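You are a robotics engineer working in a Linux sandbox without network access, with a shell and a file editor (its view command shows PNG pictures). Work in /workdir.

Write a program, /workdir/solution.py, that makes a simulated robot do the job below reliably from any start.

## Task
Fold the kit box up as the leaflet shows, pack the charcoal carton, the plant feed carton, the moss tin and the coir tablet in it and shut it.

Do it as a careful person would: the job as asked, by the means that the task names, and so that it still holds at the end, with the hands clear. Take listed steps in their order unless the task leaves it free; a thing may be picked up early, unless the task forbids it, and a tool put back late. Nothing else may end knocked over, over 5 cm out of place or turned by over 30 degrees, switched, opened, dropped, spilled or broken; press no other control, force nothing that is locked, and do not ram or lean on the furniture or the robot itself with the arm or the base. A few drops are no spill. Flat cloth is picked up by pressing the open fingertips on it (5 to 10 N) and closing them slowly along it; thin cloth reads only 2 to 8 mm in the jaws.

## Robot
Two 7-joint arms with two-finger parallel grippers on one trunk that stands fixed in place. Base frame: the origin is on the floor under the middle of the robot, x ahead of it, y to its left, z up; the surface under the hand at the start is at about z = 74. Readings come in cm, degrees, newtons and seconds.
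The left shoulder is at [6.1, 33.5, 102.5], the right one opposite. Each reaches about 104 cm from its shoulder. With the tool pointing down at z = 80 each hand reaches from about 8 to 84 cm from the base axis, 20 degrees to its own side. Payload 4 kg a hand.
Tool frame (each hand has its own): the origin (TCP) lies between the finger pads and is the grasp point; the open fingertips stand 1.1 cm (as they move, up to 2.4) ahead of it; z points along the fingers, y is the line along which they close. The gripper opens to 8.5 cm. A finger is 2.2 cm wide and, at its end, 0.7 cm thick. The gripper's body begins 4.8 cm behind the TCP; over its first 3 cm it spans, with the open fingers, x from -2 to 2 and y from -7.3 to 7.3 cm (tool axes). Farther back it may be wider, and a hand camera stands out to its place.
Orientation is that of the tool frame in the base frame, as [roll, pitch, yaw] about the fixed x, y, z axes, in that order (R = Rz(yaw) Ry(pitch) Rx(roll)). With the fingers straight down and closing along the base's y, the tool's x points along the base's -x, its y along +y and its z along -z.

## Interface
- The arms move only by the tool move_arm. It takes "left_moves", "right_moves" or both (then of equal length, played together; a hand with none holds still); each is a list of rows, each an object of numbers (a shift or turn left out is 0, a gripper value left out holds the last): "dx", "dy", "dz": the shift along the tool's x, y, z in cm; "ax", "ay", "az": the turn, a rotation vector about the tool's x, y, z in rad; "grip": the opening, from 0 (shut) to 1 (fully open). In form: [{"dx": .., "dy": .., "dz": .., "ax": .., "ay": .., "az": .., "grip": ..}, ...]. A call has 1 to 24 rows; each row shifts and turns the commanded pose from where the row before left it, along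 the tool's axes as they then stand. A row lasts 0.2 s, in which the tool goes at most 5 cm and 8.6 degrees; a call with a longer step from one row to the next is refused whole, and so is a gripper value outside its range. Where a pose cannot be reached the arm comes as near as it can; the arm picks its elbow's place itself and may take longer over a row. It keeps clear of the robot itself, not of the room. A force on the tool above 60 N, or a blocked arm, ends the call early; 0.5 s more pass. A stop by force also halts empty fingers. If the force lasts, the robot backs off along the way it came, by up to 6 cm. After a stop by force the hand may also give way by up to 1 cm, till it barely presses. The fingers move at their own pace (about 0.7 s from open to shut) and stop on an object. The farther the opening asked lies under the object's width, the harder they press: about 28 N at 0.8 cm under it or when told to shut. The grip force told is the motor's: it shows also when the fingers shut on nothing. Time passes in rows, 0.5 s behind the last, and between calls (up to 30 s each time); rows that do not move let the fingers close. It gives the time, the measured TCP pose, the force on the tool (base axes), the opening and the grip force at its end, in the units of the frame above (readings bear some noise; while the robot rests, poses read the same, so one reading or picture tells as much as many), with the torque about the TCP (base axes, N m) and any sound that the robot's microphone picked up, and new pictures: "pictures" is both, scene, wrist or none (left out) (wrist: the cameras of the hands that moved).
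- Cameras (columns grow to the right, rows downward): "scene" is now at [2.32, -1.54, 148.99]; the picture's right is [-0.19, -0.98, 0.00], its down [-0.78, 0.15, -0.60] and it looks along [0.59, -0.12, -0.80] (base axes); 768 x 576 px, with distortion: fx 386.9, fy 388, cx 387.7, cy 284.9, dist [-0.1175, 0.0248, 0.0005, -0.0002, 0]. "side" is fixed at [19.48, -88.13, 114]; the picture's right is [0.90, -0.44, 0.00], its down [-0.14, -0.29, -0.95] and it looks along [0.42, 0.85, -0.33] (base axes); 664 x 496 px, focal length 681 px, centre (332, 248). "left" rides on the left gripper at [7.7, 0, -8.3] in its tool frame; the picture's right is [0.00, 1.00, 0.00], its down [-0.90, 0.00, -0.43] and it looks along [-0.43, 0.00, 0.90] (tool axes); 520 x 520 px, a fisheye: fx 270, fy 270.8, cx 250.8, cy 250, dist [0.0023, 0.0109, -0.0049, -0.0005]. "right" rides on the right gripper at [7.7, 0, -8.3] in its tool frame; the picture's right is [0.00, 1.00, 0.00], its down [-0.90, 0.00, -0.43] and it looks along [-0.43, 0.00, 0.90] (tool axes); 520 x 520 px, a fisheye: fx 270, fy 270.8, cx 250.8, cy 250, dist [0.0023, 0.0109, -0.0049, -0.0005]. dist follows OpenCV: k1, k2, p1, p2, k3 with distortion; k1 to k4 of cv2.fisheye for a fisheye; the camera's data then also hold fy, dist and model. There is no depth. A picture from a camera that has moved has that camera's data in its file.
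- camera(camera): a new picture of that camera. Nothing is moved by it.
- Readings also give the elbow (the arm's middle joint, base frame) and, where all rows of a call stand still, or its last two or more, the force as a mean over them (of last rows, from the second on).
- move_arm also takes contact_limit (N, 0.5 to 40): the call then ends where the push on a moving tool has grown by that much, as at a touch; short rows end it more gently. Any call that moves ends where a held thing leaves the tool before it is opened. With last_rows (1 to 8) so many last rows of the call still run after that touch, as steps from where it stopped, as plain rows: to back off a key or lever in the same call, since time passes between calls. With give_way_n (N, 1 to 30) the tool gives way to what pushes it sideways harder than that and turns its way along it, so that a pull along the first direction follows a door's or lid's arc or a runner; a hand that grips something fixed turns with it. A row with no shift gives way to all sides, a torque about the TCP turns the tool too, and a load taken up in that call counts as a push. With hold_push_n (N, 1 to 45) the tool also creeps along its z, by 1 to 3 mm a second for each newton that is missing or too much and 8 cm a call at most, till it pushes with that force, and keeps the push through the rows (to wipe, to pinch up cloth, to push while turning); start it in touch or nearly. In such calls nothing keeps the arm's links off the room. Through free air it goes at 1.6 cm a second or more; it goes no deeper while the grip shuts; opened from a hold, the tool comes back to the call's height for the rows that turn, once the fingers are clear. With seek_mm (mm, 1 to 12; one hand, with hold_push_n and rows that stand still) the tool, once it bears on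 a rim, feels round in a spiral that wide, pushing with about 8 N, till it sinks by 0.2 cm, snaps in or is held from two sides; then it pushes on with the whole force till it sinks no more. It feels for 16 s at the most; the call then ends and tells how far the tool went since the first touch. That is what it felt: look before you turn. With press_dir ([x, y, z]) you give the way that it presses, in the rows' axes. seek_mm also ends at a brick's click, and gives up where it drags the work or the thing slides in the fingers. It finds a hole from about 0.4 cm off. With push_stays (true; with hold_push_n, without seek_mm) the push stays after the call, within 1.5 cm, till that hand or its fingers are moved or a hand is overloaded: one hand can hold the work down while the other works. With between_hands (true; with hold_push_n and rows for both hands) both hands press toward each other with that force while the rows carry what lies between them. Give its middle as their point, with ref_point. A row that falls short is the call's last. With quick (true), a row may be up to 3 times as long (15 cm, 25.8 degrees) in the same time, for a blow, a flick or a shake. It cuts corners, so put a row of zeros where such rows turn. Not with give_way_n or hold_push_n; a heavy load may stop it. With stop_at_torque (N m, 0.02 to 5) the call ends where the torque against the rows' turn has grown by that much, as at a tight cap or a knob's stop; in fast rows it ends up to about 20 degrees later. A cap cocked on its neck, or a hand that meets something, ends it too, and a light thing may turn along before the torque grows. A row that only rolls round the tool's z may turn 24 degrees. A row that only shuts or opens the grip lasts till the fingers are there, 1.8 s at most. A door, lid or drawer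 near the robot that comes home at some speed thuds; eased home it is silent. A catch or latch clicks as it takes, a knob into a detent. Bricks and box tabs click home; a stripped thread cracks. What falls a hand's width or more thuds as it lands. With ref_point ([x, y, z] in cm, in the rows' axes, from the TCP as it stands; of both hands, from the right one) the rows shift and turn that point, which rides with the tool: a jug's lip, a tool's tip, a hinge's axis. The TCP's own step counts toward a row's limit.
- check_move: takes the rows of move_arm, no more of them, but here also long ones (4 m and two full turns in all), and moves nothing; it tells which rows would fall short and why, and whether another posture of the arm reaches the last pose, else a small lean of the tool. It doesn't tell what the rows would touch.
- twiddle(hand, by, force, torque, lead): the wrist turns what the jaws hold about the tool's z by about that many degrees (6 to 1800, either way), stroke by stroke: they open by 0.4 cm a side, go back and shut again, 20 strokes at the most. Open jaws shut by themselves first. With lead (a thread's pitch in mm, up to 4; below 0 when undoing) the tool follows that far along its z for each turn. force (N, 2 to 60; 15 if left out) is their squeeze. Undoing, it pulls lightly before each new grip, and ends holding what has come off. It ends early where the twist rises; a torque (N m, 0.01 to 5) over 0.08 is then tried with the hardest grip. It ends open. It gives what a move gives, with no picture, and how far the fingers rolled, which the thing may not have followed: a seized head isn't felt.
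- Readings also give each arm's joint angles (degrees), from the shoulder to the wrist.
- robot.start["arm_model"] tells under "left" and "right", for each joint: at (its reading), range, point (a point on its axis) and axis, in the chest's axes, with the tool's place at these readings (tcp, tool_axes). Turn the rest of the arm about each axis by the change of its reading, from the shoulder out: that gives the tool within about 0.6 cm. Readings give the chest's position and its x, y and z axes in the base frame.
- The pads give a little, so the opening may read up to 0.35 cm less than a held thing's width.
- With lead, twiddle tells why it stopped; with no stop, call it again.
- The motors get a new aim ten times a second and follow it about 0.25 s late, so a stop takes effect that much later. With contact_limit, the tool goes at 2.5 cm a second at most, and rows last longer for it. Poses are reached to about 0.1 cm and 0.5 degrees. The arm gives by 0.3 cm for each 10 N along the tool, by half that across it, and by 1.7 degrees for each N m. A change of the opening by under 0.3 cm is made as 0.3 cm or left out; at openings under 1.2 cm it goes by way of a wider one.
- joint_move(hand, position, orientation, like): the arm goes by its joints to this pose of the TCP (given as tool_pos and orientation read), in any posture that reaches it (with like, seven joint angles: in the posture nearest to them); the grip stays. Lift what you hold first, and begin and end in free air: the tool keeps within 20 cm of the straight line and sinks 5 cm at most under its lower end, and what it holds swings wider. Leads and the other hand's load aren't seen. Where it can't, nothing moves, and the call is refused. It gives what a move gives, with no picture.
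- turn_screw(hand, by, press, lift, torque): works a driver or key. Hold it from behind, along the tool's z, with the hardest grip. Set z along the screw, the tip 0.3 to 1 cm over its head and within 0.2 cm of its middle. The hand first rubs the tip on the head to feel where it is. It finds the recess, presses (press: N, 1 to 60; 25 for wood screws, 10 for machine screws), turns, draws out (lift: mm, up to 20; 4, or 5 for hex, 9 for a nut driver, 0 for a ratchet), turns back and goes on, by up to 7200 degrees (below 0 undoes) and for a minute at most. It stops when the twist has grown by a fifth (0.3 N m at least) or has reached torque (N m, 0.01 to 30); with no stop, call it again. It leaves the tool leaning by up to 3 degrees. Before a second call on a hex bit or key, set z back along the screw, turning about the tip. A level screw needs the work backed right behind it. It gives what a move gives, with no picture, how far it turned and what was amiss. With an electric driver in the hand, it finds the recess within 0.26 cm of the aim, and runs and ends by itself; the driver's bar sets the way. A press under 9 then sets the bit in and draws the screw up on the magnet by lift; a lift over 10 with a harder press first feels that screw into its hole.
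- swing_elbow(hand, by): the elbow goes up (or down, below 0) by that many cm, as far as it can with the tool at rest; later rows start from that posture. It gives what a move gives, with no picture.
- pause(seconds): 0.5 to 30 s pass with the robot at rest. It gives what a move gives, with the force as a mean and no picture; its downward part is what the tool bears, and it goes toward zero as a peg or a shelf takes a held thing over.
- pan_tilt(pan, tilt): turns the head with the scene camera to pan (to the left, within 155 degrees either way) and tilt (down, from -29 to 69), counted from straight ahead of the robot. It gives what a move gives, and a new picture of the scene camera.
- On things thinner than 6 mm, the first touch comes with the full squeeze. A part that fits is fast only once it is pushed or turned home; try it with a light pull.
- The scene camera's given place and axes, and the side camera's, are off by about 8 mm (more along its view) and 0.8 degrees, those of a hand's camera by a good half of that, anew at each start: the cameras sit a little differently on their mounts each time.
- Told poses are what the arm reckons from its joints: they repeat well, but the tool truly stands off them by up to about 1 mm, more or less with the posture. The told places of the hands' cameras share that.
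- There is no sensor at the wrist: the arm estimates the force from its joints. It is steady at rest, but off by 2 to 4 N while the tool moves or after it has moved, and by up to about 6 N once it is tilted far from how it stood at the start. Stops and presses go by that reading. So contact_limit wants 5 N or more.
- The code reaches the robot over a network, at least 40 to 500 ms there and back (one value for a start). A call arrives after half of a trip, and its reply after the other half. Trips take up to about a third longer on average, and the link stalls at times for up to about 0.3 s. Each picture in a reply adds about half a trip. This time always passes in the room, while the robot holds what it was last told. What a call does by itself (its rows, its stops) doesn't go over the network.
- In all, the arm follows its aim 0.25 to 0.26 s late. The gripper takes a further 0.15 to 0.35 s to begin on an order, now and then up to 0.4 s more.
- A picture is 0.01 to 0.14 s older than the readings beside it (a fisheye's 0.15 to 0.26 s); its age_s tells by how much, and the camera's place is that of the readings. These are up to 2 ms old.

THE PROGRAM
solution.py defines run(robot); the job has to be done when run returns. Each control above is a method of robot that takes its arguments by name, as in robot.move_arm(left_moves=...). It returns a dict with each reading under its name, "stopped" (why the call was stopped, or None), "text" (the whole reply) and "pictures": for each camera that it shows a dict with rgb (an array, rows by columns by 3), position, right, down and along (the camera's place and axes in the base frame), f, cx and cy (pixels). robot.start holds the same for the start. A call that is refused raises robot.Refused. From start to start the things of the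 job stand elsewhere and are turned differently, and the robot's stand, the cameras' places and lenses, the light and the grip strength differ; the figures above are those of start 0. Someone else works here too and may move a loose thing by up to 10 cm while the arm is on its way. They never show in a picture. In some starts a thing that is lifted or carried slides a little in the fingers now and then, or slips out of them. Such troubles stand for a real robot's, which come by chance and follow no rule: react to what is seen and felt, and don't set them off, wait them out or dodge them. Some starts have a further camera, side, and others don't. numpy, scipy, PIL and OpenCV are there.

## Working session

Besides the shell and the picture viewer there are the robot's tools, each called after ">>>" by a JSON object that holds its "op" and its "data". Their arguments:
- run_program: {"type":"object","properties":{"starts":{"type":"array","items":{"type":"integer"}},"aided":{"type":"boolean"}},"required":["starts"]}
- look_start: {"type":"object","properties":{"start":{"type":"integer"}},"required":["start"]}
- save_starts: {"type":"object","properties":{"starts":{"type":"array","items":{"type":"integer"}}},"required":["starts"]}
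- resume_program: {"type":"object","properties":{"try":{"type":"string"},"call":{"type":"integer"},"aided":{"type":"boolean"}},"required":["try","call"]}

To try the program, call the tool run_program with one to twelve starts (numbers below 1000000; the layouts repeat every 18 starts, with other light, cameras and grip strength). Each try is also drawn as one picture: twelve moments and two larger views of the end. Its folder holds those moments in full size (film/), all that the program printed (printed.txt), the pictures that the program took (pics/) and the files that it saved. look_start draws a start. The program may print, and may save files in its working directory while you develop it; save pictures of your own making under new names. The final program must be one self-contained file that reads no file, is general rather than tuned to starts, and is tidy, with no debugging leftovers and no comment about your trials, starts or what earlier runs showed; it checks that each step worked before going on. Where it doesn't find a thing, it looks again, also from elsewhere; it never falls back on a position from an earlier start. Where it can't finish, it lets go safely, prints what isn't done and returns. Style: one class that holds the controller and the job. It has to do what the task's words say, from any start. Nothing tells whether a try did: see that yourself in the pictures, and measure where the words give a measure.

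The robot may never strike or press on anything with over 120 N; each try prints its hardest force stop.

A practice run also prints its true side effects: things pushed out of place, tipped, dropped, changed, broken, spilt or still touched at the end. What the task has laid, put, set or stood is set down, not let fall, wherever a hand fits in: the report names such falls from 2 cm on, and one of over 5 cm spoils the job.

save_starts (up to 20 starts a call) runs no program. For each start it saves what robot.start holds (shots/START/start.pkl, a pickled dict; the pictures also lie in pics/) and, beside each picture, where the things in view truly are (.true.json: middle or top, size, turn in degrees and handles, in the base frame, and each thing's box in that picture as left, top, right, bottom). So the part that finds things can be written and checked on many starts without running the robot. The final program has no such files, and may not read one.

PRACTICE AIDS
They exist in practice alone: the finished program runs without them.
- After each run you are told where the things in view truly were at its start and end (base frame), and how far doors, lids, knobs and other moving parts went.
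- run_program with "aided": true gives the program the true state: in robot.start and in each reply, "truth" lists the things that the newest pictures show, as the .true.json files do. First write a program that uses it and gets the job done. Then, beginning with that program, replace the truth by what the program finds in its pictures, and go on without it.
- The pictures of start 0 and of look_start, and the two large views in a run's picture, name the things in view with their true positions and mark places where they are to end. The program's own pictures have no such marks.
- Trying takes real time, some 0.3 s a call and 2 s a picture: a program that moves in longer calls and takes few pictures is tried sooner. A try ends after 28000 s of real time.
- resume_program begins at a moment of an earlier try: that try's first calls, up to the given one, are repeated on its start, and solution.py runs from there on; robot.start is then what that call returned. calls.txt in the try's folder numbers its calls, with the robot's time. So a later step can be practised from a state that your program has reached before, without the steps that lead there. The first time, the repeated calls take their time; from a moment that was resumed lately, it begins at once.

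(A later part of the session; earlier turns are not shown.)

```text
truly, at the start (base frame, cm): kit box middle [54.5, 15.7, 74.1], turned -3.0 degrees; charcoal carton middle [72.1, -4.1, 75.0], turned 16.0 degrees; kit box inside top [54.5, 15.9, 74.3], turned -3.0 degrees; plant feed carton middle [67.1, -15.9, 75.0], turned -9.0 degrees; moss tin middle [56.2, -18.7, 75.0], turned 169.0 degrees; coir tablet middle [52.1, -10.2, 74.9], turned -31.0 degrees; kit box left side middle [43.8, 16.3, 74.1], turned to -0.0 degrees (shut 90.0, open 0.0); kit box left front ear middle [43.2, 5.1, 74.1], turned to -0.0 degrees (shut 90.0, open 0.0); kit box left back ear middle [44.4, 27.5, 74.1], turned to 0.0 degrees (shut 90.0, open 0.0); kit box front wall middle [53.9, 4.5, 74.1], turned to -0.0 degrees (shut 90.0, open 0.0); kit box inner wall middle [53.6, -1.2, 74.1], turned to -0.0 degrees (shut 90.0, open 0.0); kit box wall top middle [53.8, 1.6, 74.1], turned to -0.0 degrees (shut 90.0, open 0.0); kit box back wall middle [55.0, 27.0, 74.1], turned to -0.0 degrees (shut 90.0, open 0.0); kit box right side middle [65.2, 15.2, 74.1], turned to -0.0 degrees (shut 90.0, open 0.0); kit box right front ear middle [64.6, 4.0, 74.1], turned to -0.0 degrees (shut 90.0, open 0.0); kit box left lid wing middle [45.9, 38.5, 74.1], turned to 0.0 degrees (shut 90.0, open 0.0)
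truly, at the end (base frame, cm): kit box middle [53.2, 10.6, 74.1], turned -1.0 degrees; charcoal carton middle [49.9, 7.6, 75.3], turned 90.0 degrees; kit box inside top [53.2, 10.8, 74.3], turned -1.0 degrees; plant feed carton middle [57.3, 13.7, 75.3], turned 89.0 degrees; moss tin middle [50.3, 14.4, 75.3], turned -162.0 degrees; coir tablet middle [56.5, 6.8, 75.2], turned -1.0 degrees; kit box wall top middle [53.1, 2.3, 79.2], turned to 91.7 degrees (shut 90.0, open 0.0); kit box left front ear middle [47.9, 2.3, 76.7], turned to 89.6 degrees (shut 90.0, open 0.0); kit box left back ear middle [48.0, 19.0, 76.7], turned to 89.5 degrees (shut 90.0, open 0.0); kit box front wall middle [53.1, 1.9, 76.7], turned to 89.4 degrees (shut 90.0, open 0.0); kit box lid flap middle [53.1, 3.1, 77.0], turned to 86.6 degrees (shut 90.0, open 0.0); kit box inner wall middle [53.1, 2.6, 76.7], turned to 87.5 degrees (shut 90.0, open 0.0); kit box back wall middle [53.3, 19.4, 76.7], turned to 87.6 degrees (shut 90.0, open 0.0); kit box lid middle [53.2, 11.3, 79.2], turned to 93.1 degrees (shut 90.0, open 0.0); kit box right front ear middle [58.4, 2.2, 76.7], turned to 89.6 degrees (shut 90.0, open 0.0); kit box left lid wing middle [45.6, 11.1, 77.2], turned to 92.9 degrees (shut 90.0, open 0.0)
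truly, parts that move: kit box left side turns from 90 (shut) to 0 (open) degrees: -0 at the start, -0 to 158.5 on the way, 89.9 at the end; kit box left front ear turns from 90 (shut) to 0 (open) degrees: -0 at the start, -70.8 to 143.9 on the way, 89.6 at the end; kit box left back ear turns from 90 (shut) to 0 (open) degrees: 0 at the start, -70.7 to 146.4 on the way, 89.5 at the end; kit box front wall turns from 90 (shut) to 0 (open) degrees: -0 at the start, -0 to 90.5 on the way, 89.4 at the end; kit box inner wall turns from 90 (shut) to 0 (open) degrees: -0 at the start, -0 to 108.8 on the way, 87.5 at the end; kit box wall top turns from 90 (shut) to 0 (open) degrees: -0 at the start, -0 to 97.3 on the way, 91.7 at the end; kit box back wall turns from 90 (shut) to 0 (open) degrees: -0 at the start, -2.1 to 90.5 on the way, 87.6 at the end; kit box right side turns from 90 (shut) to 0 (open) degrees: -0 at the start, -0 to 159.4 on the way, 89.5 at the end
The box is folded, packed and shut.

start 122: the program ran to its end; ended at 1020 s after 424 calls; force stops 0; side effects: none; picture: runs/041_start122/film.png
truly, at the start (base frame, cm): kit box middle [63.3, 7.7, 74.1], turned -1.0 degrees; charcoal carton middle [62.0, -23.7, 75.0], turned -157.0 degrees; kit box inside top [63.3, 7.9, 74.3], turned -1.0 degrees; plant feed carton middle [45.8, -29.0, 75.0], turned -140.0 degrees; moss tin middle [40.9, -16.2, 75.0], turned -166.0 degrees; coir tablet middle [70.8, -20.9, 74.9], turned 39.0 degrees; kit box left side middle [52.6, 8.0, 74.1], turned to -0.0 degrees (shut 90.0, open 0.0); kit box left back ear middle [52.8, 19.1, 74.1], turned to 0.0 degrees (shut 90.0, open 0.0); kit box left front ear middle [52.3, -3.3, 74.1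], turned to -0.0 degrees (shut 90.0, open 0.0); kit box back wall middle [63.5, 19.0, 74.1], turned to -0.0 degrees (shut 90.0, open 0.0); kit box front wall middle [63.0, -3.5, 74.1], turned to -0.0 degrees (shut 90.0, open 0.0); kit box left lid wing middle [54.1, 30.2, 74.1], turned to 0.0 degrees (shut 90.0, open 0.0); kit box wall top middle [63.0, -6.4, 74.1], turned to -0.0 degrees (shut 90.0, open 0.0); kit box inner wall middle [62.9, -9.2, 74.1], turned to -0.0 degrees (shut 90.0, open 0.0); kit box lid middle [63.8, 29.7, 74.1], turned to 0.0 degrees (shut 90.0, open 0.0); kit box right side middle [74.0, 7.5, 74.1], turned to -0.0 degrees (shut 90.0, open 0.0)
truly, at the end (base frame, cm): kit box middle [57.2, 7.4, 74.1], turned 4.0 degrees; charcoal carton middle [54.0, 3.8, 75.3], turned -87.0 degrees; kit box inside top [57.2, 7.6, 74.3], turned 4.0 degrees; plant feed carton middle [60.8, 10.9, 75.3], turned -87.0 degrees; moss tin middle [53.9, 11.3, 75.3], turned -132.0 degrees; coir tablet middle [60.7, 3.8, 75.2], turned 73.0 degrees; kit box wall top middle [57.7, -0.9, 79.2], turned to 92.2 degrees (shut 90.0, open 0.0); kit box left front ear middle [52.5, -1.2, 76.7], turned to 89.6 degrees (shut 90.0, open 0.0); kit box left back ear middle [51.3, 15.4, 76.7], turned to 89.4 degrees (shut 90.0, open 0.0); kit box front wall middle [57.7, -1.2, 76.7], turned to 89.5 degrees (shut 90.0, open 0.0); kit box lid flap middle [57.7, -0.1, 76.9], turned to 86.5 degrees (shut 90.0, open 0.0); kit box inner wall middle [57.7, -0.5, 76.7], turned to 87.0 degrees (shut 90.0, open 0.0); kit box back wall middle [56.6, 16.2, 76.7], turned to 87.6 degrees (shut 90.0, open 0.0); kit box right front ear middle [62.9, -0.5, 76.7], turned to 89.6 degrees (shut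 90.0, open 0.0); kit box lid middle [57.1, 8.2, 79.1], turned to 93.3 degrees (shut 90.0, open 0.0); kit box right back ear middle [61.9, 16.1, 76.7], turned to 89.4 degrees (shut 90.0, open 0.0)
truly, parts that move: kit box left side turns from 90 (shut) to 0 (open) degrees: -0 at the start, -0 to 158 on the way, 89.7 at the end; kit box left back ear turns from 90 (shut) to 0 (open) degrees: 0 at the start, -69 to 145.7 on the way, 89.4 at the end; kit box left front ear turns from 90 (shut) to 0 (open) degrees: -0 at the start, -69.1 to 144.8 on the way, 89.6 at the end; kit box back wall turns from 90 (shut) to 0 (open) degrees: -0 at the start, -0.2 to 90.6 on the way, 87.6 at the end; kit box front wall turns from 90 (shut) to 0 (open) degrees: -0 at the start, -0 to 90.5 on the way, 89.5 at the end; kit box left lid wing turns from 90 (shut) to 0 (open) degrees: 0 at the start, -0.2 to 153.8 on the way, 90.5 at the end; kit box wall top turns from 90 (shut) to 0 (open) degrees: -0 at the start, -0 to 98.1 on the way, 92.2 at the end; kit box inner wall turns from 90 (shut) to 0 (open) degrees: -0 at the start, -0 to 108.1 on the way, 87 at the end
pack the charcoal carton: the fingers did not close on the charcoal carton alone
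pack the charcoal carton: stopped in row 9 (right hand): the held thing left the tool; the commanded pose is now the measured one
The box is folded, packed and shut.

start 125: the program ran to its end; ended at 841 s after 413 calls; force stops 0; side effects: none; picture: runs/041_start125/film.png
truly, at the start (base frame, cm): kit box middle [49.1, 15.1, 74.1], turned 8.0 degrees; charcoal carton middle [59.8, -13.7, 75.0], turned 36.0 degrees; kit box inside top [49.1, 15.3, 74.3], turned 8.0 degrees; plant feed carton middle [77.6, -6.2, 75.0], turned 6.0 degrees; moss tin middle [49.4, -11.2, 75.0], turned 169.0 degrees; coir tablet middle [69.0, -2.2, 74.9], turned 23.0 degrees; kit box inner wall middle [51.5, -1.7, 74.1], turned to -0.0 degrees (shut 90.0, open 0.0); kit box wall top middle [51.1, 1.2, 74.1], turned to -0.0 degrees (shut 90.0, open 0.0); kit box left side middle [38.5, 13.6, 74.1], turned to -0.0 degrees (shut 90.0, open 0.0); kit box left back ear middle [36.9, 24.7, 74.1], turned to 0.0 degrees (shut 90.0, open 0.0); kit box back wall middle [47.5, 26.2, 74.1], turned to -0.0 degrees (shut 90.0, open 0.0); kit box front wall middle [50.7, 4.0, 74.1], turned to -0.0 degrees (shut 90.0, open 0.0); kit box left front ear middle [40.1, 2.5, 74.1], turned to -0.0 degrees (shut 90.0, open 0.0); kit box right side middle [59.7, 16.6, 74.1], turned to -0.0 degrees (shut 90.0, open 0.0); kit box right front ear middle [61.3, 5.5, 74.1], turned to -0.0 degrees (shut 90.0, open 0.0); kit box right back ear middle [58.1, 27.7, 74.1], turned to 0.0 degrees (shut 90.0, open 0.0)
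truly, at the end (base frame, cm): kit box middle [49.9, 13.9, 74.1], turned 1.0 degrees; charcoal carton middle [46.6, 10.7, 75.3], turned 90.0 degrees; kit box inside top [49.9, 14.1, 74.3], turned 1.0 degrees; plant feed carton middle [54.6, 15.9, 75.3], turned 87.0 degrees; moss tin middle [46.9, 17.7, 75.3], turned -160.0 degrees; coir tablet middle [53.0, 9.5, 75.2], turned 53.0 degrees; kit box wall top middle [50.0, 5.6, 79.2], turned to 91.2 degrees (shut 90.0, open 0.0); kit box left front ear middle [44.8, 5.5, 76.7], turned to 89.6 degrees (shut 90.0, open 0.0); kit box front wall middle [50.0, 5.3, 76.7], turned to 89.4 degrees (shut 90.0, open 0.0); kit box lid flap middle [50.0, 6.4, 77.0], turned to 86.7 degrees (shut 90.0, open 0.0); kit box left back ear middle [44.5, 22.2, 76.7], turned to 89.4 degrees (shut 90.0, open 0.0); kit box inner wall middle [50.0, 6.0, 76.7], turned to 88.0 degrees (shut 90.0, open 0.0); kit box back wall middle [49.8, 22.7, 76.7], turned to 87.6 degrees (shut 90.0, open 0.0); kit box lid middle [49.9, 14.6, 79.2], turned to 93.0 degrees (shut 90.0, open 0.0); kit box right front ear middle [55.2, 5.6, 76.7], turned to 89.6 degrees (shut 90.0, open 0.0); kit box left lid wing middle [42.2, 14.3, 77.2], turned to 90.5 degrees (shut 90.0, open 0.0)
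truly, parts that move: kit box inner wall turns from 90 (shut) to 0 (open) degrees: -0 at the start, -0 to 108.9 on the way, 88 at the end; kit box wall top turns from 90 (shut) to 0 (open) degrees: -0 at the start, -0 to 97.4 on the way, 91.2 at the end; kit box left side turns from 90 (shut) to 0 (open) degrees: -0 at the start, -0 to 155.3 on the way, 89.4 at the end; kit box left back ear turns from 90 (shut) to 0 (open) degrees: 0 at the start, -60.3 to 144.6 on the way, 89.4 at the end; kit box back wall turns from 90 (shut) to 0 (open) degrees: -0 at the start, -1.9 to 90.5 on the way, 87.6 at the end; kit box front wall turns from 90 (shut) to 0 (open) degrees: -0 at the start, -0 to 90.5 on the way, 89.4 at the end; kit box left front ear turns from 90 (shut) to 0 (open) degrees: -0 at the start, -60.3 to 144.4 on the way, 89.6 at the end; kit box right side turns from 90 (shut) to 0 (open) degrees: -0 at the start, -0 to 158.3 on the way, 89.4 at the end
pack the plant feed carton: the fingers did not close on the plant feed carton alone
pack the plant feed carton: stopped in row 24 (right hand): the held thing left the tool; the commanded pose is now the measured one
The box is folded, packed and shut.

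start 110: the program ran to its end; ended at 904 s after 430 calls; force stops 0; side effects: none; picture: runs/041_start110/film.png
truly, at the start (base frame, cm): kit box middle [55.2, 28.4, 74.1], turned -7.0 degrees; charcoal carton middle [43.1, -11.0, 75.0], turned -93.0 degrees; kit box inside top [55.3, 28.6, 74.3], turned -7.0 degrees; plant feed carton middle [76.6, -5.6, 75.0], turned 37.0 degrees; moss tin middle [47.8, -1.7, 75.0], turned -15.0 degrees; coir tablet middle [57.8, 2.1, 74.9], turned 116.0 degrees; kit box left side middle [44.6, 29.8, 74.1], turned to -0.0 degrees (shut 90.0, open 0.0); kit box inner wall middle [53.1, 11.6, 74.1], turned to -0.0 degrees (shut 90.0, open 0.0); kit box left front ear middle [43.2, 18.6, 74.1], turned to -0.0 degrees (shut 90.0, open 0.0); kit box front wall middle [53.8, 17.3, 74.1], turned to -0.0 degrees (shut 90.0, open 0.0); kit box left back ear middle [46.0, 40.8, 74.1], turned to 0.0 degrees (shut 90.0, open 0.0); kit box wall top middle [53.5, 14.4, 74.1], turned to -0.0 degrees (shut 90.0, open 0.0); kit box back wall middle [56.7, 39.6, 74.1], turned to -0.0 degrees (shut 90.0, open 0.0); kit box right side middle [65.9, 27.1, 74.1], turned to -0.0 degrees (shut 90.0, open 0.0); kit box right front ear middle [64.5, 15.9, 74.1], turned to -0.0 degrees (shut 90.0, open 0.0); kit box right back ear middle [67.3, 38.2, 74.1], turned to 0.0 degrees (shut 90.0, open 0.0)
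truly, at the end (base frame, cm): kit box middle [48.9, 15.3, 74.1], turned 1.0 degrees; charcoal carton middle [45.5, 11.9, 75.3], turned -89.0 degrees; kit box inside top [48.9, 15.4, 74.3], turned 1.0 degrees; plant feed carton middle [52.5, 18.3, 75.3], turned 90.0 degrees; moss tin middle [45.9, 19.1, 75.3], turned 15.0 degrees; coir tablet middle [52.1, 11.4, 75.2], turned 152.0 degrees; kit box wall top middle [49.0, 6.9, 79.2], turned to 90.9 degrees (shut 90.0, open 0.0); kit box left front ear middle [43.8, 6.9, 76.7], turned to 89.6 degrees (shut 90.0, open 0.0); kit box left back ear middle [43.5, 23.5, 76.7], turned to 89.4 degrees (shut 90.0, open 0.0); kit box front wall middle [49.0, 6.6, 76.7], turned to 89.4 degrees (shut 90.0, open 0.0); kit box lid flap middle [49.0, 7.7, 76.9], turned to 86.5 degrees (shut 90.0, open 0.0); kit box inner wall middle [49.0, 7.3, 76.7], turned to 88.3 degrees (shut 90.0, open 0.0); kit box back wall middle [48.8, 24.0, 76.7], turned to 87.6 degrees (shut 90.0, open 0.0); kit box right front ear middle [54.3, 7.0, 76.7], turned to 89.6 degrees (shut 90.0, open 0.0); kit box lid middle [48.9, 16.0, 79.1], turned to 93.3 degrees (shut 90.0, open 0.0); kit box right back ear middle [54.2, 23.7, 76.7], turned to 89.5 degrees (shut 90.0, open 0.0)
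truly, parts that move: kit box left side turns from 90 (shut) to 0 (open) degrees: -0 at the start, -0 to 155.7 on the way, 89.5 at the end; kit box inner wall turns from 90 (shut) to 0 (open) degrees: -0 at the start, -0 to 109 on the way, 88.3 at the end; kit box left front ear turns from 90 (shut) to 0 (open) degrees: -0 at the start, -61.6 to 145.2 on the way, 89.6 at the end; kit box front wall turns from 90 (shut) to 0 (open) degrees: -0 at the start, -0 to 90.6 on the way, 89.4 at the end; kit box left back ear turns from 90 (shut) to 0 (open) degrees: 0 at the start, -61.6 to 145.3 on the way, 89.4 at the end; kit box wall top turns from 90 (shut) to 0 (open) degrees: -0 at the start, -0 to 97.4 on the way, 90.9 at the end; kit box back wall turns from 90 (shut) to 0 (open) degrees: -0 at the start, -0.1 to 90.6 on the way, 87.6 at the end; kit box right side turns from 90 (shut) to 0 (open) degrees: -0 at the start, -0 to 158.3 on the way, 89.8 at the end
The box is folded, packed and shut.

start 112: the program ran to its end; ended at 957 s after 417 calls; force stops 0; side effects: none; picture: runs/041_start112/film.png
truly, at the start (base frame, cm): kit box middle [57.5, 10.0, 74.1], turned 17.0 degrees; charcoal carton middle [66.3, -16.1, 75.0], turned 176.0 degrees; kit box inside top [57.4, 10.2, 74.3], turned 17.0 degrees; plant feed carton middle [81.5, -8.0, 75.0], turned 154.0 degrees; moss tin middle [51.6, -18.7, 75.0], turned 3.0 degrees; coir tablet middle [89.8, -9.5, 74.9], turned 18.0 degrees; kit box left front ear middle [50.5, -3.9, 74.1], turned to -0.0 degrees (shut 90.0, open 0.0); kit box left back ear middle [44.0, 17.5, 74.1], turned to 0.0 degrees (shut 90.0, open 0.0); kit box inner wall middle [62.5, -6.2, 74.1], turned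 to -0.0 degrees (shut 90.0, open 0.0); kit box left lid wing middle [41.7, 28.4, 74.1], turned to 0.0 degrees (shut 90.0, open 0.0); kit box wall top middle [61.6, -3.5, 74.1], turned to -0.0 degrees (shut 90.0, open 0.0); kit box back wall middle [54.2, 20.7, 74.1], turned to -0.0 degrees (shut 90.0, open 0.0); kit box left side middle [47.2, 6.9, 74.1], turned to -0.0 degrees (shut 90.0, open 0.0); kit box front wall middle [60.8, -0.7, 74.1], turned to -0.0 degrees (shut 90.0, open 0.0); kit box lid middle [51.0, 31.0, 74.1], turned to 0.0 degrees (shut 90.0, open 0.0); kit box lid flap middle [48.0, 40.7, 74.1], turned to 0.0 degrees (shut 90.0, open 0.0)
truly, at the end (base frame, cm): kit box middle [53.2, 10.3, 74.1], turned 1.0 degrees; charcoal carton middle [49.9, 7.0, 75.3], turned -90.0 degrees; kit box inside top [53.2, 10.5, 74.3], turned 1.0 degrees; plant feed carton middle [57.8, 12.8, 75.3], turned -93.0 degrees; moss tin middle [50.1, 14.1, 75.3], turned 34.0 degrees; coir tablet middle [56.4, 6.5, 75.2], turned 63.0 degrees; kit box wall top middle [53.3, 1.9, 79.2], turned to 91.5 degrees (shut 90.0, open 0.0); kit box left front ear middle [48.1, 1.9, 76.7], turned to 89.6 degrees (shut 90.0, open 0.0); kit box front wall middle [53.3, 1.6, 76.7], turned to 89.4 degrees (shut 90.0, open 0.0); kit box lid flap middle [53.3, 2.8, 76.9], turned to 86.5 degrees (shut 90.0, open 0.0); kit box left back ear middle [47.8, 18.6, 76.7], turned to 89.5 degrees (shut 90.0, open 0.0); kit box inner wall middle [53.3, 2.3, 76.7], turned to 87.7 degrees (shut 90.0, open 0.0); kit box back wall middle [53.1, 19.1, 76.7], turned to 87.6 degrees (shut 90.0, open 0.0); kit box right front ear middle [58.5, 2.0, 76.7], turned to 89.6 degrees (shut 90.0, open 0.0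); kit box lid middle [53.2, 11.0, 79.1], turned to 93.3 degrees (shut 90.0, open 0.0); kit box left lid wing middle [45.6, 10.6, 77.1], turned to 91.9 degrees (shut 90.0, open 0.0)
truly, parts that move: kit box left front ear turns from 90 (shut) to 0 (open) degrees: -0 at the start, -68.5 to 144.4 on the way, 89.6 at the end; kit box left back ear turns from 90 (shut) to 0 (open) degrees: 0 at the start, -68.5 to 146.2 on the way, 89.5 at the end; kit box inner wall turns from 90 (shut) to 0 (open) degrees: -0 at the start, -0 to 109.7 on the way, 87.7 at the end; kit box left lid wing turns from 90 (shut) to 0 (open) degrees: 0 at the start, -0.8 to 155.6 on the way, 91.9 at the end; kit box wall top turns from 90 (shut) to 0 (open) degrees: -0 at the start, -0 to 97.8 on the way, 91.5 at the end; kit box back wall turns from 90 (shut) to 0 (open) degrees: -0 at the start, -0.2 to 90.6 on the way, 87.6 at the end; kit box left side turns from 90 (shut) to 0 (open) degrees: -0 at the start, -0 to 157.8 on the way, 89.8 at the end; kit box front wall turns from 90 (shut) to 0 (open) degrees: -0 at the start, -0 to 90.5 on the way, 89.4 at the end
pack the plant feed carton: stopped in row 24 (right hand): the held thing left the tool; the commanded pose is now the measured one
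The box is folded, packed and shut.

start 118: the program ran to its end; ended at 875 s after 430 calls; force stops 0; side effects: none; picture: runs/041_start118/film.png
truly, at the start (base frame, cm): kit box middle [60.4, 10.7, 74.1], turned -6.0 degrees; charcoal carton middle [60.4, -23.7, 75.0], turned 156.0 degrees; kit box inside top [60.4, 10.8, 74.3], turned -6.0 degrees; plant feed carton middle [80.3, -8.0, 75.0], turned 67.0 degrees; moss tin middle [53.4, -14.7, 75.0], turned -36.0 degrees; coir tablet middle [71.2, -17.0, 74.9], turned 14.0 degrees; kit box left back ear middle [50.8, 22.8, 74.1], turned to 0.0 degrees (shut 90.0, open 0.0); kit box left side middle [49.7, 11.7, 74.1], turned to -0.0 degrees (shut 90.0, open 0.0); kit box back wall middle [61.5, 21.9, 74.1], turned to -0.0 degrees (shut 90.0, open 0.0); kit box left lid wing middle [52.9, 33.8, 74.1], turned to 0.0 degrees (shut 90.0, open 0.0); kit box left front ear middle [48.7, 0.5, 74.1], turned to -0.0 degrees (shut 90.0, open 0.0); kit box lid middle [62.5, 32.5, 74.1], turned to 0.0 degrees (shut 90.0, open 0.0); kit box front wall middle [59.3, -0.5, 74.1], turned to -0.0 degrees (shut 90.0, open 0.0); kit box right back ear middle [72.1, 20.8, 74.1], turned to 0.0 degrees (shut 90.0, open 0.0); kit box right side middle [71.1, 9.6, 74.1], turned to -0.0 degrees (shut 90.0, open 0.0); kit box wall top middle [59.0, -3.4, 74.1], turned to -0.0 degrees (shut 90.0, open 0.0)
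truly, at the end (base frame, cm): kit box middle [58.3, 4.1, 74.1], turned 1.0 degrees; charcoal carton middle [54.9, 1.0, 75.3], turned -89.0 degrees; kit box inside top [58.2, 4.3, 74.3], turned 1.0 degrees; plant feed carton middle [61.9, 7.5, 75.3], turned 91.0 degrees; moss tin middle [55.2, 8.0, 75.3], turned -5.0 degrees; coir tablet middle [61.6, 0.4, 75.2], turned 46.0 degrees; kit box wall top middle [58.4, -4.2, 79.2], turned to 92.1 degrees (shut 90.0, open 0.0); kit box left front ear middle [53.1, -4.3, 76.7], turned to 89.6 degrees (shut 90.0, open 0.0); kit box front wall middle [58.4, -4.6, 76.7], turned to 89.4 degrees (shut 90.0, open 0.0); kit box left back ear middle [52.9, 12.4, 76.7], turned to 89.5 degrees (shut 90.0, open 0.0); kit box lid flap middle [58.3, -3.4, 77.1], turned to 87.0 degrees (shut 90.0, open 0.0); kit box inner wall middle [58.4, -3.8, 76.7], turned to 87.1 degrees (shut 90.0, open 0.0); kit box back wall middle [58.1, 12.9, 76.7], turned to 87.6 degrees (shut 90.0, open 0.0); kit box right front ear middle [63.6, -4.2, 76.7], turned to 89.6 degrees (shut 90.0, open 0.0); kit box lid middle [58.2, 4.8, 79.2], turned to 92.7 degrees (shut 90.0, open 0.0); kit box left lid wing middle [50.6, 4.4, 77.2], turned to 92.9 degrees (shut 90.0, open 0.0)
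truly, parts that move: kit box left back ear turns from 90 (shut) to 0 (open) degrees: 0 at the start, -67.3 to 145.2 on the way, 89.5 at the end; kit box left side turns from 90 (shut) to 0 (open) degrees: -0 at the start, -0 to 157.5 on the way, 90 at the end; kit box back wall turns from 90 (shut) to 0 (open) degrees: -0 at the start, -2.1 to 90.6 on the way, 87.6 at the end; kit box left lid wing turns from 90 (shut) to 0 (open) degrees: 0 at the start, -1.1 to 157.8 on the way, 92.9 at the end; kit box left front ear turns from 90 (shut) to 0 (open) degrees: -0 at the start, -67.3 to 144.6 on the way, 89.6 at the end; kit box lid turns from 90 (shut) to 0 (open) degrees: 0 at the start, -1.2 to 92.7 on the way, 92.7 at the end; kit box front wall turns from 90 (shut) to 0 (open) degrees: -0 at the start, -0 to 90.5 on the way, 89.4 at the end; kit box right back ear turns from 90 (shut) to 0 (open) degrees: 0 at the start, -69.5 to 144.8 on the way, 89.4 at the end
fold the near front ear: the moss tin has been moved
The box is folded, packed and shut.

start 123: the program ran to its end; ended at 901 s after 392 calls; force stops 0; side effects: none; picture: runs/041_start123/film.png
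truly, at the start (base frame, cm): kit box middle [50.7, 20.0, 74.1], turned 41.0 degrees; charcoal carton middle [65.9, -18.5, 75.0], turned -12.0 degrees; kit box inside top [50.6, 20.1, 74.3], turned 41.0 degrees; plant feed carton middle [64.8, -2.3, 75.0], turned 97.0 degrees; moss tin middle [51.9, -6.1, 75.0], turned 68.0 degrees; coir tablet middle [43.9, -12.7, 74.9], turned 28.0 degrees; kit box back wall middle [43.3, 28.4, 74.1], turned to -0.0 degrees (shut 90.0, open 0.0); kit box right back ear middle [51.4, 35.4, 74.1], turned to 0.0 degrees (shut 90.0, open 0.0); kit box right side middle [58.8, 27.0, 74.1], turned to -0.0 degrees (shut 90.0, open 0.0); kit box lid middle [36.3, 36.5, 74.1], turned to -0.0 degrees (shut 90.0, open 0.0); kit box left back ear middle [35.3, 21.3, 74.1], turned to 0.0 degrees (shut 90.0, open 0.0); kit box left front ear middle [50.0, 4.4, 74.1], turned to -0.0 degrees (shut 90.0, open 0.0); kit box right lid wing middle [43.3, 43.1, 74.1], turned to 0.0 degrees (shut 90.0, open 0.0); kit box left side middle [42.6, 12.9, 74.1], turned to 0.0 degrees (shut 90.0, open 0.0); kit box left lid wing middle [28.8, 30.3, 74.1], turned to 0.0 degrees (shut 90.0, open 0.0); kit box front wall middle [58.1, 11.5, 74.1], turned to -0.0 degrees (shut 90.0, open 0.0)
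truly, at the end (base frame, cm): kit box middle [48.4, 15.0, 74.1], turned 1.0 degrees; charcoal carton middle [45.1, 11.7, 75.3], turned 91.0 degrees; kit box inside top [48.4, 15.1, 74.3], turned 1.0 degrees; plant feed carton middle [52.2, 18.1, 75.3], turned 90.0 degrees; moss tin middle [45.4, 19.1, 75.3], turned 99.0 degrees; coir tablet middle [51.7, 11.0, 75.2], turned 59.0 degrees; kit box wall top middle [48.5, 6.6, 79.2], turned to 90.9 degrees (shut 90.0, open 0.0); kit box left front ear middle [43.3, 6.5, 76.7], turned to 89.6 degrees (shut 90.0, open 0.0); kit box left back ear middle [42.9, 23.2, 76.7], turned to 89.4 degrees (shut 90.0, open 0.0); kit box front wall middle [48.5, 6.3, 76.7], turned to 89.4 degrees (shut 90.0, open 0.0); kit box lid flap middle [48.5, 7.4, 76.9], turned to 86.6 degrees (shut 90.0, open 0.0); kit box inner wall middle [48.5, 7.0, 76.7], turned to 88.3 degrees (shut 90.0, open 0.0); kit box back wall middle [48.3, 23.7, 76.7], turned to 87.6 degrees (shut 90.0, open 0.0); kit box lid middle [48.4, 15.7, 79.1], turned to 93.1 degrees (shut 90.0, open 0.0); kit box right front ear middle [53.8, 6.7, 76.7], turned to 89.6 degrees (shut 90.0, open 0.0); kit box left lid wing middle [40.7, 15.2, 77.2], turned to 90.5 degrees (shut 90.0, open 0.0)
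truly, parts that move: kit box back wall turns from 90 (shut) to 0 (open) degrees: -0 at the start, -0.2 to 90.5 on the way, 87.6 at the end; kit box right back ear turns from 90 (shut) to 0 (open) degrees: 0 at the start, -74.2 to 146.4 on the way, 89.4 at the end; kit box right side turns from 90 (shut) to 0 (open) degrees: -0 at the start, -0 to 159.6 on the way, 89.3 at the end; kit box lid turns from 90 (shut) to 0 (open) degrees: -0 at the start, -1.8 to 93.1 on the way, 93.1 at the end; kit box left back ear turns from 90 (shut) to 0 (open) degrees: 0 at the start, -62.8 to 144.1 on the way, 89.4 at the end; kit box left front ear turns from 90 (shut) to 0 (open) degrees: -0 at the start, -62.8 to 143.8 on the way, 89.6 at the end; kit box right lid wing turns from 90 (shut) to 0 (open) degrees: 0 at the start, 0 to 158.5 on the way, 93 at the end; kit box left side turns from 90 (shut) to 0 (open) degrees: 0 at the start, 0 to 156.1 on the way, 89.4 at the end
The box is folded, packed and shut.

start 124: the program ran to its end; ended at 987 s after 431 calls; force stops 0; side effects: none; picture: runs/041_start124/film.png
truly, at the start (base frame, cm): kit box middle [55.4, 25.1, 74.1], turned 39.0 degrees; charcoal carton middle [64.8, -8.3, 75.0], turned 76.0 degrees; kit box inside top [55.3, 25.2, 74.3], turned 39.0 degrees; plant feed carton middle [62.1, -1.1, 75.0], turned 170.0 degrees; moss tin middle [49.9, -12.1, 75.0], turned -48.0 degrees; coir tablet middle [44.2, 7.4, 74.9], turned -162.0 degrees; kit box left side middle [47.0, 18.4, 74.1], turned to 0.0 degrees (shut 90.0, open 0.0); kit box left back ear middle [40.0, 27.2, 74.1], turned to 0.0 degrees (shut 90.0, open 0.0); kit box back wall middle [48.4, 33.9, 74.1], turned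 to -0.0 degrees (shut 90.0, open 0.0); kit box right side middle [63.7, 31.8, 74.1], turned to -0.0 degrees (shut 90.0, open 0.0); kit box left front ear middle [54.0, 9.6, 74.1], turned to -0.0 degrees (shut 90.0, open 0.0); kit box front wall middle [62.4, 16.3, 74.1], turned to -0.0 degrees (shut 90.0, open 0.0); kit box right back ear middle [56.7, 40.5, 74.1], turned to 0.0 degrees (shut 90.0, open 0.0); kit box left lid wing middle [33.9, 36.4, 74.1], turned to 0.0 degrees (shut 90.0, open 0.0); kit box lid middle [41.7, 42.2, 74.1], turned to -0.0 degrees (shut 90.0, open 0.0); kit box wall top middle [64.2, 14.1, 74.1], turned to -0.0 degrees (shut 90.0, open 0.0)
truly, at the end (base frame, cm): kit box middle [47.8, 15.1, 74.1], turned 0.0 degrees; charcoal carton middle [44.4, 11.6, 75.3], turned 90.0 degrees; kit box inside top [47.8, 15.3, 74.3], turned 0.0 degrees; plant feed carton middle [51.8, 18.3, 75.3], turned -90.0 degrees; moss tin middle [44.8, 19.1, 75.3], turned -16.0 degrees; coir tablet middle [51.0, 11.1, 75.2], turned -133.0 degrees; kit box wall top middle [47.8, 6.8, 79.2], turned to 91.8 degrees (shut 90.0, open 0.0); kit box left front ear middle [42.6, 6.8, 76.7], turned to 89.6 degrees (shut 90.0, open 0.0); kit box left back ear middle [42.5, 23.5, 76.7], turned to 89.5 degrees (shut 90.0, open 0.0); kit box front wall middle [47.8, 6.4, 76.7], turned to 89.4 degrees (shut 90.0, open 0.0); kit box lid flap middle [47.8, 7.6, 76.9], turned to 86.6 degrees (shut 90.0, open 0.0); kit box inner wall middle [47.8, 7.1, 76.7], turned to 87.4 degrees (shut 90.0, open 0.0); kit box back wall middle [47.8, 23.9, 76.7], turned to 87.6 degrees (shut 90.0, open 0.0); kit box right front ear middle [53.1, 6.8, 76.7], turned to 89.6 degrees (shut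 90.0, open 0.0); kit box lid middle [47.8, 15.8, 79.1], turned to 93.1 degrees (shut 90.0, open 0.0); kit box right back ear middle [53.2, 23.5, 76.7], turned to 89.4 degrees (shut 90.0, open 0.0)
truly, parts that move: kit box left side turns from 90 (shut) to 0 (open) degrees: 0 at the start, 0 to 158.2 on the way, 89.8 at the end; kit box left back ear turns from 90 (shut) to 0 (open) degrees: 0 at the start, -69.9 to 145.8 on the way, 89.5 at the end; kit box back wall turns from 90 (shut) to 0 (open) degrees: -0 at the start, -2 to 90.5 on the way, 87.6 at the end; kit box right side turns from 90 (shut) to 0 (open) degrees: -0 at the start, -0 to 158.7 on the way, 89.5 at the end; kit box left front ear turns from 90 (shut) to 0 (open) degrees: -0 at the start, -70 to 145.9 on the way, 89.6 at the end; kit box front wall turns from 90 (shut) to 0 (open) degrees: -0 at the start, -0 to 90.6 on the way, 89.4 at the end; kit box right back ear turns from 90 (shut) to 0 (open) degrees: 0 at the start, -71.2 to 143.9 on the way, 89.4 at the end; kit box left lid wing turns from 90 (shut) to 0 (open) degrees: 0 at the start, -1.1 to 153.7 on the way, 90.4 at the end
pack the moss tin: the fingers did not close on the moss tin alone
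The box is folded, packed and shut.

start 116: the program ran to its end; ended at 923 s after 384 calls; force stops 0; side effects: none; picture: runs/041_start116/film.png
truly, at the start (base frame, cm): kit box middle [57.3, 3.0, 74.1], turned -24.0 degrees; charcoal carton middle [66.0, -18.9, 75.0], turned -90.0 degrees; kit box inside top [57.4, 3.2, 74.3], turned -24.0 degrees; plant feed carton middle [74.2, -13.3, 75.0], turned -171.0 degrees; moss tin middle [73.0, -24.6, 75.0], turned -87.0 degrees; coir tablet middle [78.1, 0.6, 74.9], turned 73.0 degrees; kit box inner wall middle [50.4, -12.5, 74.1], turned to -0.0 degrees (shut 90.0, open 0.0); kit box right front ear middle [62.5, -11.6, 74.1], turned to -0.0 degrees (shut 90.0, open 0.0); kit box left back ear middle [52.1, 17.6, 74.1], turned to 0.0 degrees (shut 90.0, open 0.0); kit box wall top middle [51.5, -9.9, 74.1], turned to -0.0 degrees (shut 90.0, open 0.0); kit box left side middle [47.5, 7.4, 74.1], turned to -0.0 degrees (shut 90.0, open 0.0); kit box front wall middle [52.7, -7.2, 74.1], turned to -0.0 degrees (shut 90.0, open 0.0); kit box left lid wing middle [57.5, 27.3, 74.1], turned to 0.0 degrees (shut 90.0, open 0.0); kit box back wall middle [61.9, 13.3, 74.1], turned to -0.0 degrees (shut 90.0, open 0.0); kit box left front ear middle [42.9, -2.9, 74.1], turned to -0.0 degrees (shut 90.0, open 0.0); kit box lid middle [66.3, 23.0, 74.1], turned to 0.0 degrees (shut 90.0, open 0.0)
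truly, at the end (base frame, cm): kit box middle [57.4, 6.8, 74.1], turned 0.0 degrees; charcoal carton middle [54.1, 3.6, 75.3], turned -90.0 degrees; kit box inside top [57.4, 7.0, 74.3], turned 0.0 degrees; plant feed carton middle [61.0, 9.9, 75.3], turned -91.0 degrees; moss tin middle [54.5, 10.6, 75.3], turned -56.0 degrees; coir tablet middle [60.6, 3.2, 75.2], turned 101.0 degrees; kit box wall top middle [57.5, -1.5, 79.2], turned to 90.9 degrees (shut 90.0, open 0.0); kit box left front ear middle [52.3, -1.5, 76.7], turned to 89.6 degrees (shut 90.0, open 0.0); kit box left back ear middle [52.1, 15.2, 76.7], turned to 89.5 degrees (shut 90.0, open 0.0); kit box front wall middle [57.5, -1.9, 76.7], turned to 89.4 degrees (shut 90.0, open 0.0); kit box lid flap middle [57.5, -0.7, 76.9], turned to 86.5 degrees (shut 90.0, open 0.0); kit box inner wall middle [57.5, -1.1, 76.7], turned to 88.3 degrees (shut 90.0, open 0.0); kit box back wall middle [57.4, 15.6, 76.7], turned to 87.6 degrees (shut 90.0, open 0.0); kit box right front ear middle [62.7, -1.5, 76.7], turned to 89.6 degrees (shut 90.0, open 0.0); kit box lid middle [57.4, 7.5, 79.1], turned to 93.2 degrees (shut 90.0, open 0.0); kit box left lid wing middle [49.8, 7.2, 77.1], turned to 90.4 degrees (shut 90.0, open 0.0)
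truly, parts that move: kit box inner wall turns from 90 (shut) to 0 (open) degrees: -0 at the start, -0 to 99.3 on the way, 88.3 at the end; kit box right front ear turns from 90 (shut) to 0 (open) degrees: -0 at the start, -70.4 to 144 on the way, 89.6 at the end; kit box left back ear turns from 90 (shut) to 0 (open) degrees: 0 at the start, -60.9 to 146.1 on the way, 89.5 at the end; kit box wall top turns from 90 (shut) to 0 (open) degrees: -0 at the start, -0 to 97.6 on the way, 90.9 at the end; kit box left side turns from 90 (shut) to 0 (open) degrees: -0 at the start, -0 to 155.5 on the way, 89.8 at the end; kit box front wall turns from 90 (shut) to 0 (open) degrees: -0 at the start, -0 to 90.5 on the way, 89.4 at the end; kit box left lid wing turns from 90 (shut) to 0 (open) degrees: 0 at the start, -0.8 to 153.2 on the way, 90.4 at the end; kit box back wall turns from 90 (shut) to 0 (open) degrees: -0 at the start, -0.1 to 90.6 on the way, 87.6 at the end
The box is folded, packed and shut.
```

```bash
cd /workdir && cmp solution.py tmp/job_041.py && echo same && wc -l solution.py && ls -d */ | head -50 && ls tries 2>/dev/null | tail -20
```

```text
same
1591 solution.py
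__pycache__/
pics/
runs/
shots/
src/
start0/
tmp/
```

```bash
cd /workdir && grep -nE "truth|open\(|pickle|imwrite|\.save\(|np\.load|import " solution.py; grep -n "^class \|^def " solution.py; grep -nE "#" solution.py | head -60
```

```text
6:import re
7:from functools import partial
8:from itertools import product
10:import cv2
11:import numpy as np
12:from scipy import ndimage
13:from scipy.spatial.transform import Rotation
51:def mirrored(half):
56:def flat_blank():
80:def rim(outline, spacing):
93:def unit(vector):
97:def rot(axis, degrees):
101:def polar(radius, degrees):
105:def along(degrees):
110:def frame(x, z=-UP):
117:def tip_ahead(width):
131:class KitPacker:
1590:def run(robot):
17:# The robot and its table.
20:ROLL_MIDDLE = {'left': -25.0, 'right': 30.0}  # of the range in which a hand is rolled
22:REACH = 72.0  # from the shoulder to the wrist
23:NEAREST = 47.5  # the least x of the box at which the arms have room to work
24:MOUNT_SPREAD = {'left': 0.5, 'right': 0.5, 'scene': 0.8}  # how far a camera may sit off, cm and degrees
27:# The box.
28:CARD_TINT = 0.31  # (red - blue) / green
29:BOARD = 0.27  # thickness
30:SIDE_CREASE, WING_CREASE = 8.14, 7.68  # u
31:END_CREASE, EAR_CREASE = 8.65, 8.31  # v
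32:WALL, LID = 5.12, 16.27  # from crease to crease
33:HEADROOM = 4.3  # under the lid
35:# The things in the order of packing: (length, breadth, height), and the (u, v) meant for each.
41:# What a part of the job needs round the box: wrists within reach (u, v, z), table under the box
42:# up to so far toward the robot, and rectangles with nothing in them (u from, to, v from, to).
126:# The grid on which the table is mapped.
137:        self.aim, self.roll, self.opening = {}, {}, {}  # what each hand was last told
144:        self.mount, self.white = {}, {}  # each camera's offset and colour cast
148:        self.edge = self.top = self.room = None  # the map of the table
149:        self.holder = None  # the hand that holds the box
150:        self.carried = None  # the thing in the right hand
153:    # ---------------------------------------------------------------- frames and readings
198:    # ---------------------------------------------------------------- moving
344:    # ---------------------------------------------------------------- cameras
456:    # ---------------------------------------------------------------- fitting outlines
583:    # ---------------------------------------------------------------- the table and the things
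721:    # ---------------------------------------------------------------- looking
838:    # ---------------------------------------------------------------- making room
952:    # ---------------------------------------------------------------- holding and bending card
1003:    # ---------------------------------------------------------------- the tray
1165:    # ---------------------------------------------------------------- the lid
1291:    # ---------------------------------------------------------------- shutting
1345:        self.things.clear()  # packed, they go wherever the box goes
1358:    # ---------------------------------------------------------------- the things
1523:    # ---------------------------------------------------------------- the job
```

```bash
cd /workdir && ls runs | tail -16 && ls runs/041* -d | head -1 | xargs ls
```

```text
040_start94
040_start96
040_start98
040_start99
041_start109
041_start110
041_start112
041_start113
041_start115
041_start116
041_start118
041_start121
041_start122
041_start123
041_start124
041_start125
calls.txt
film
film.png
pics
printed.txt
solution.py
```

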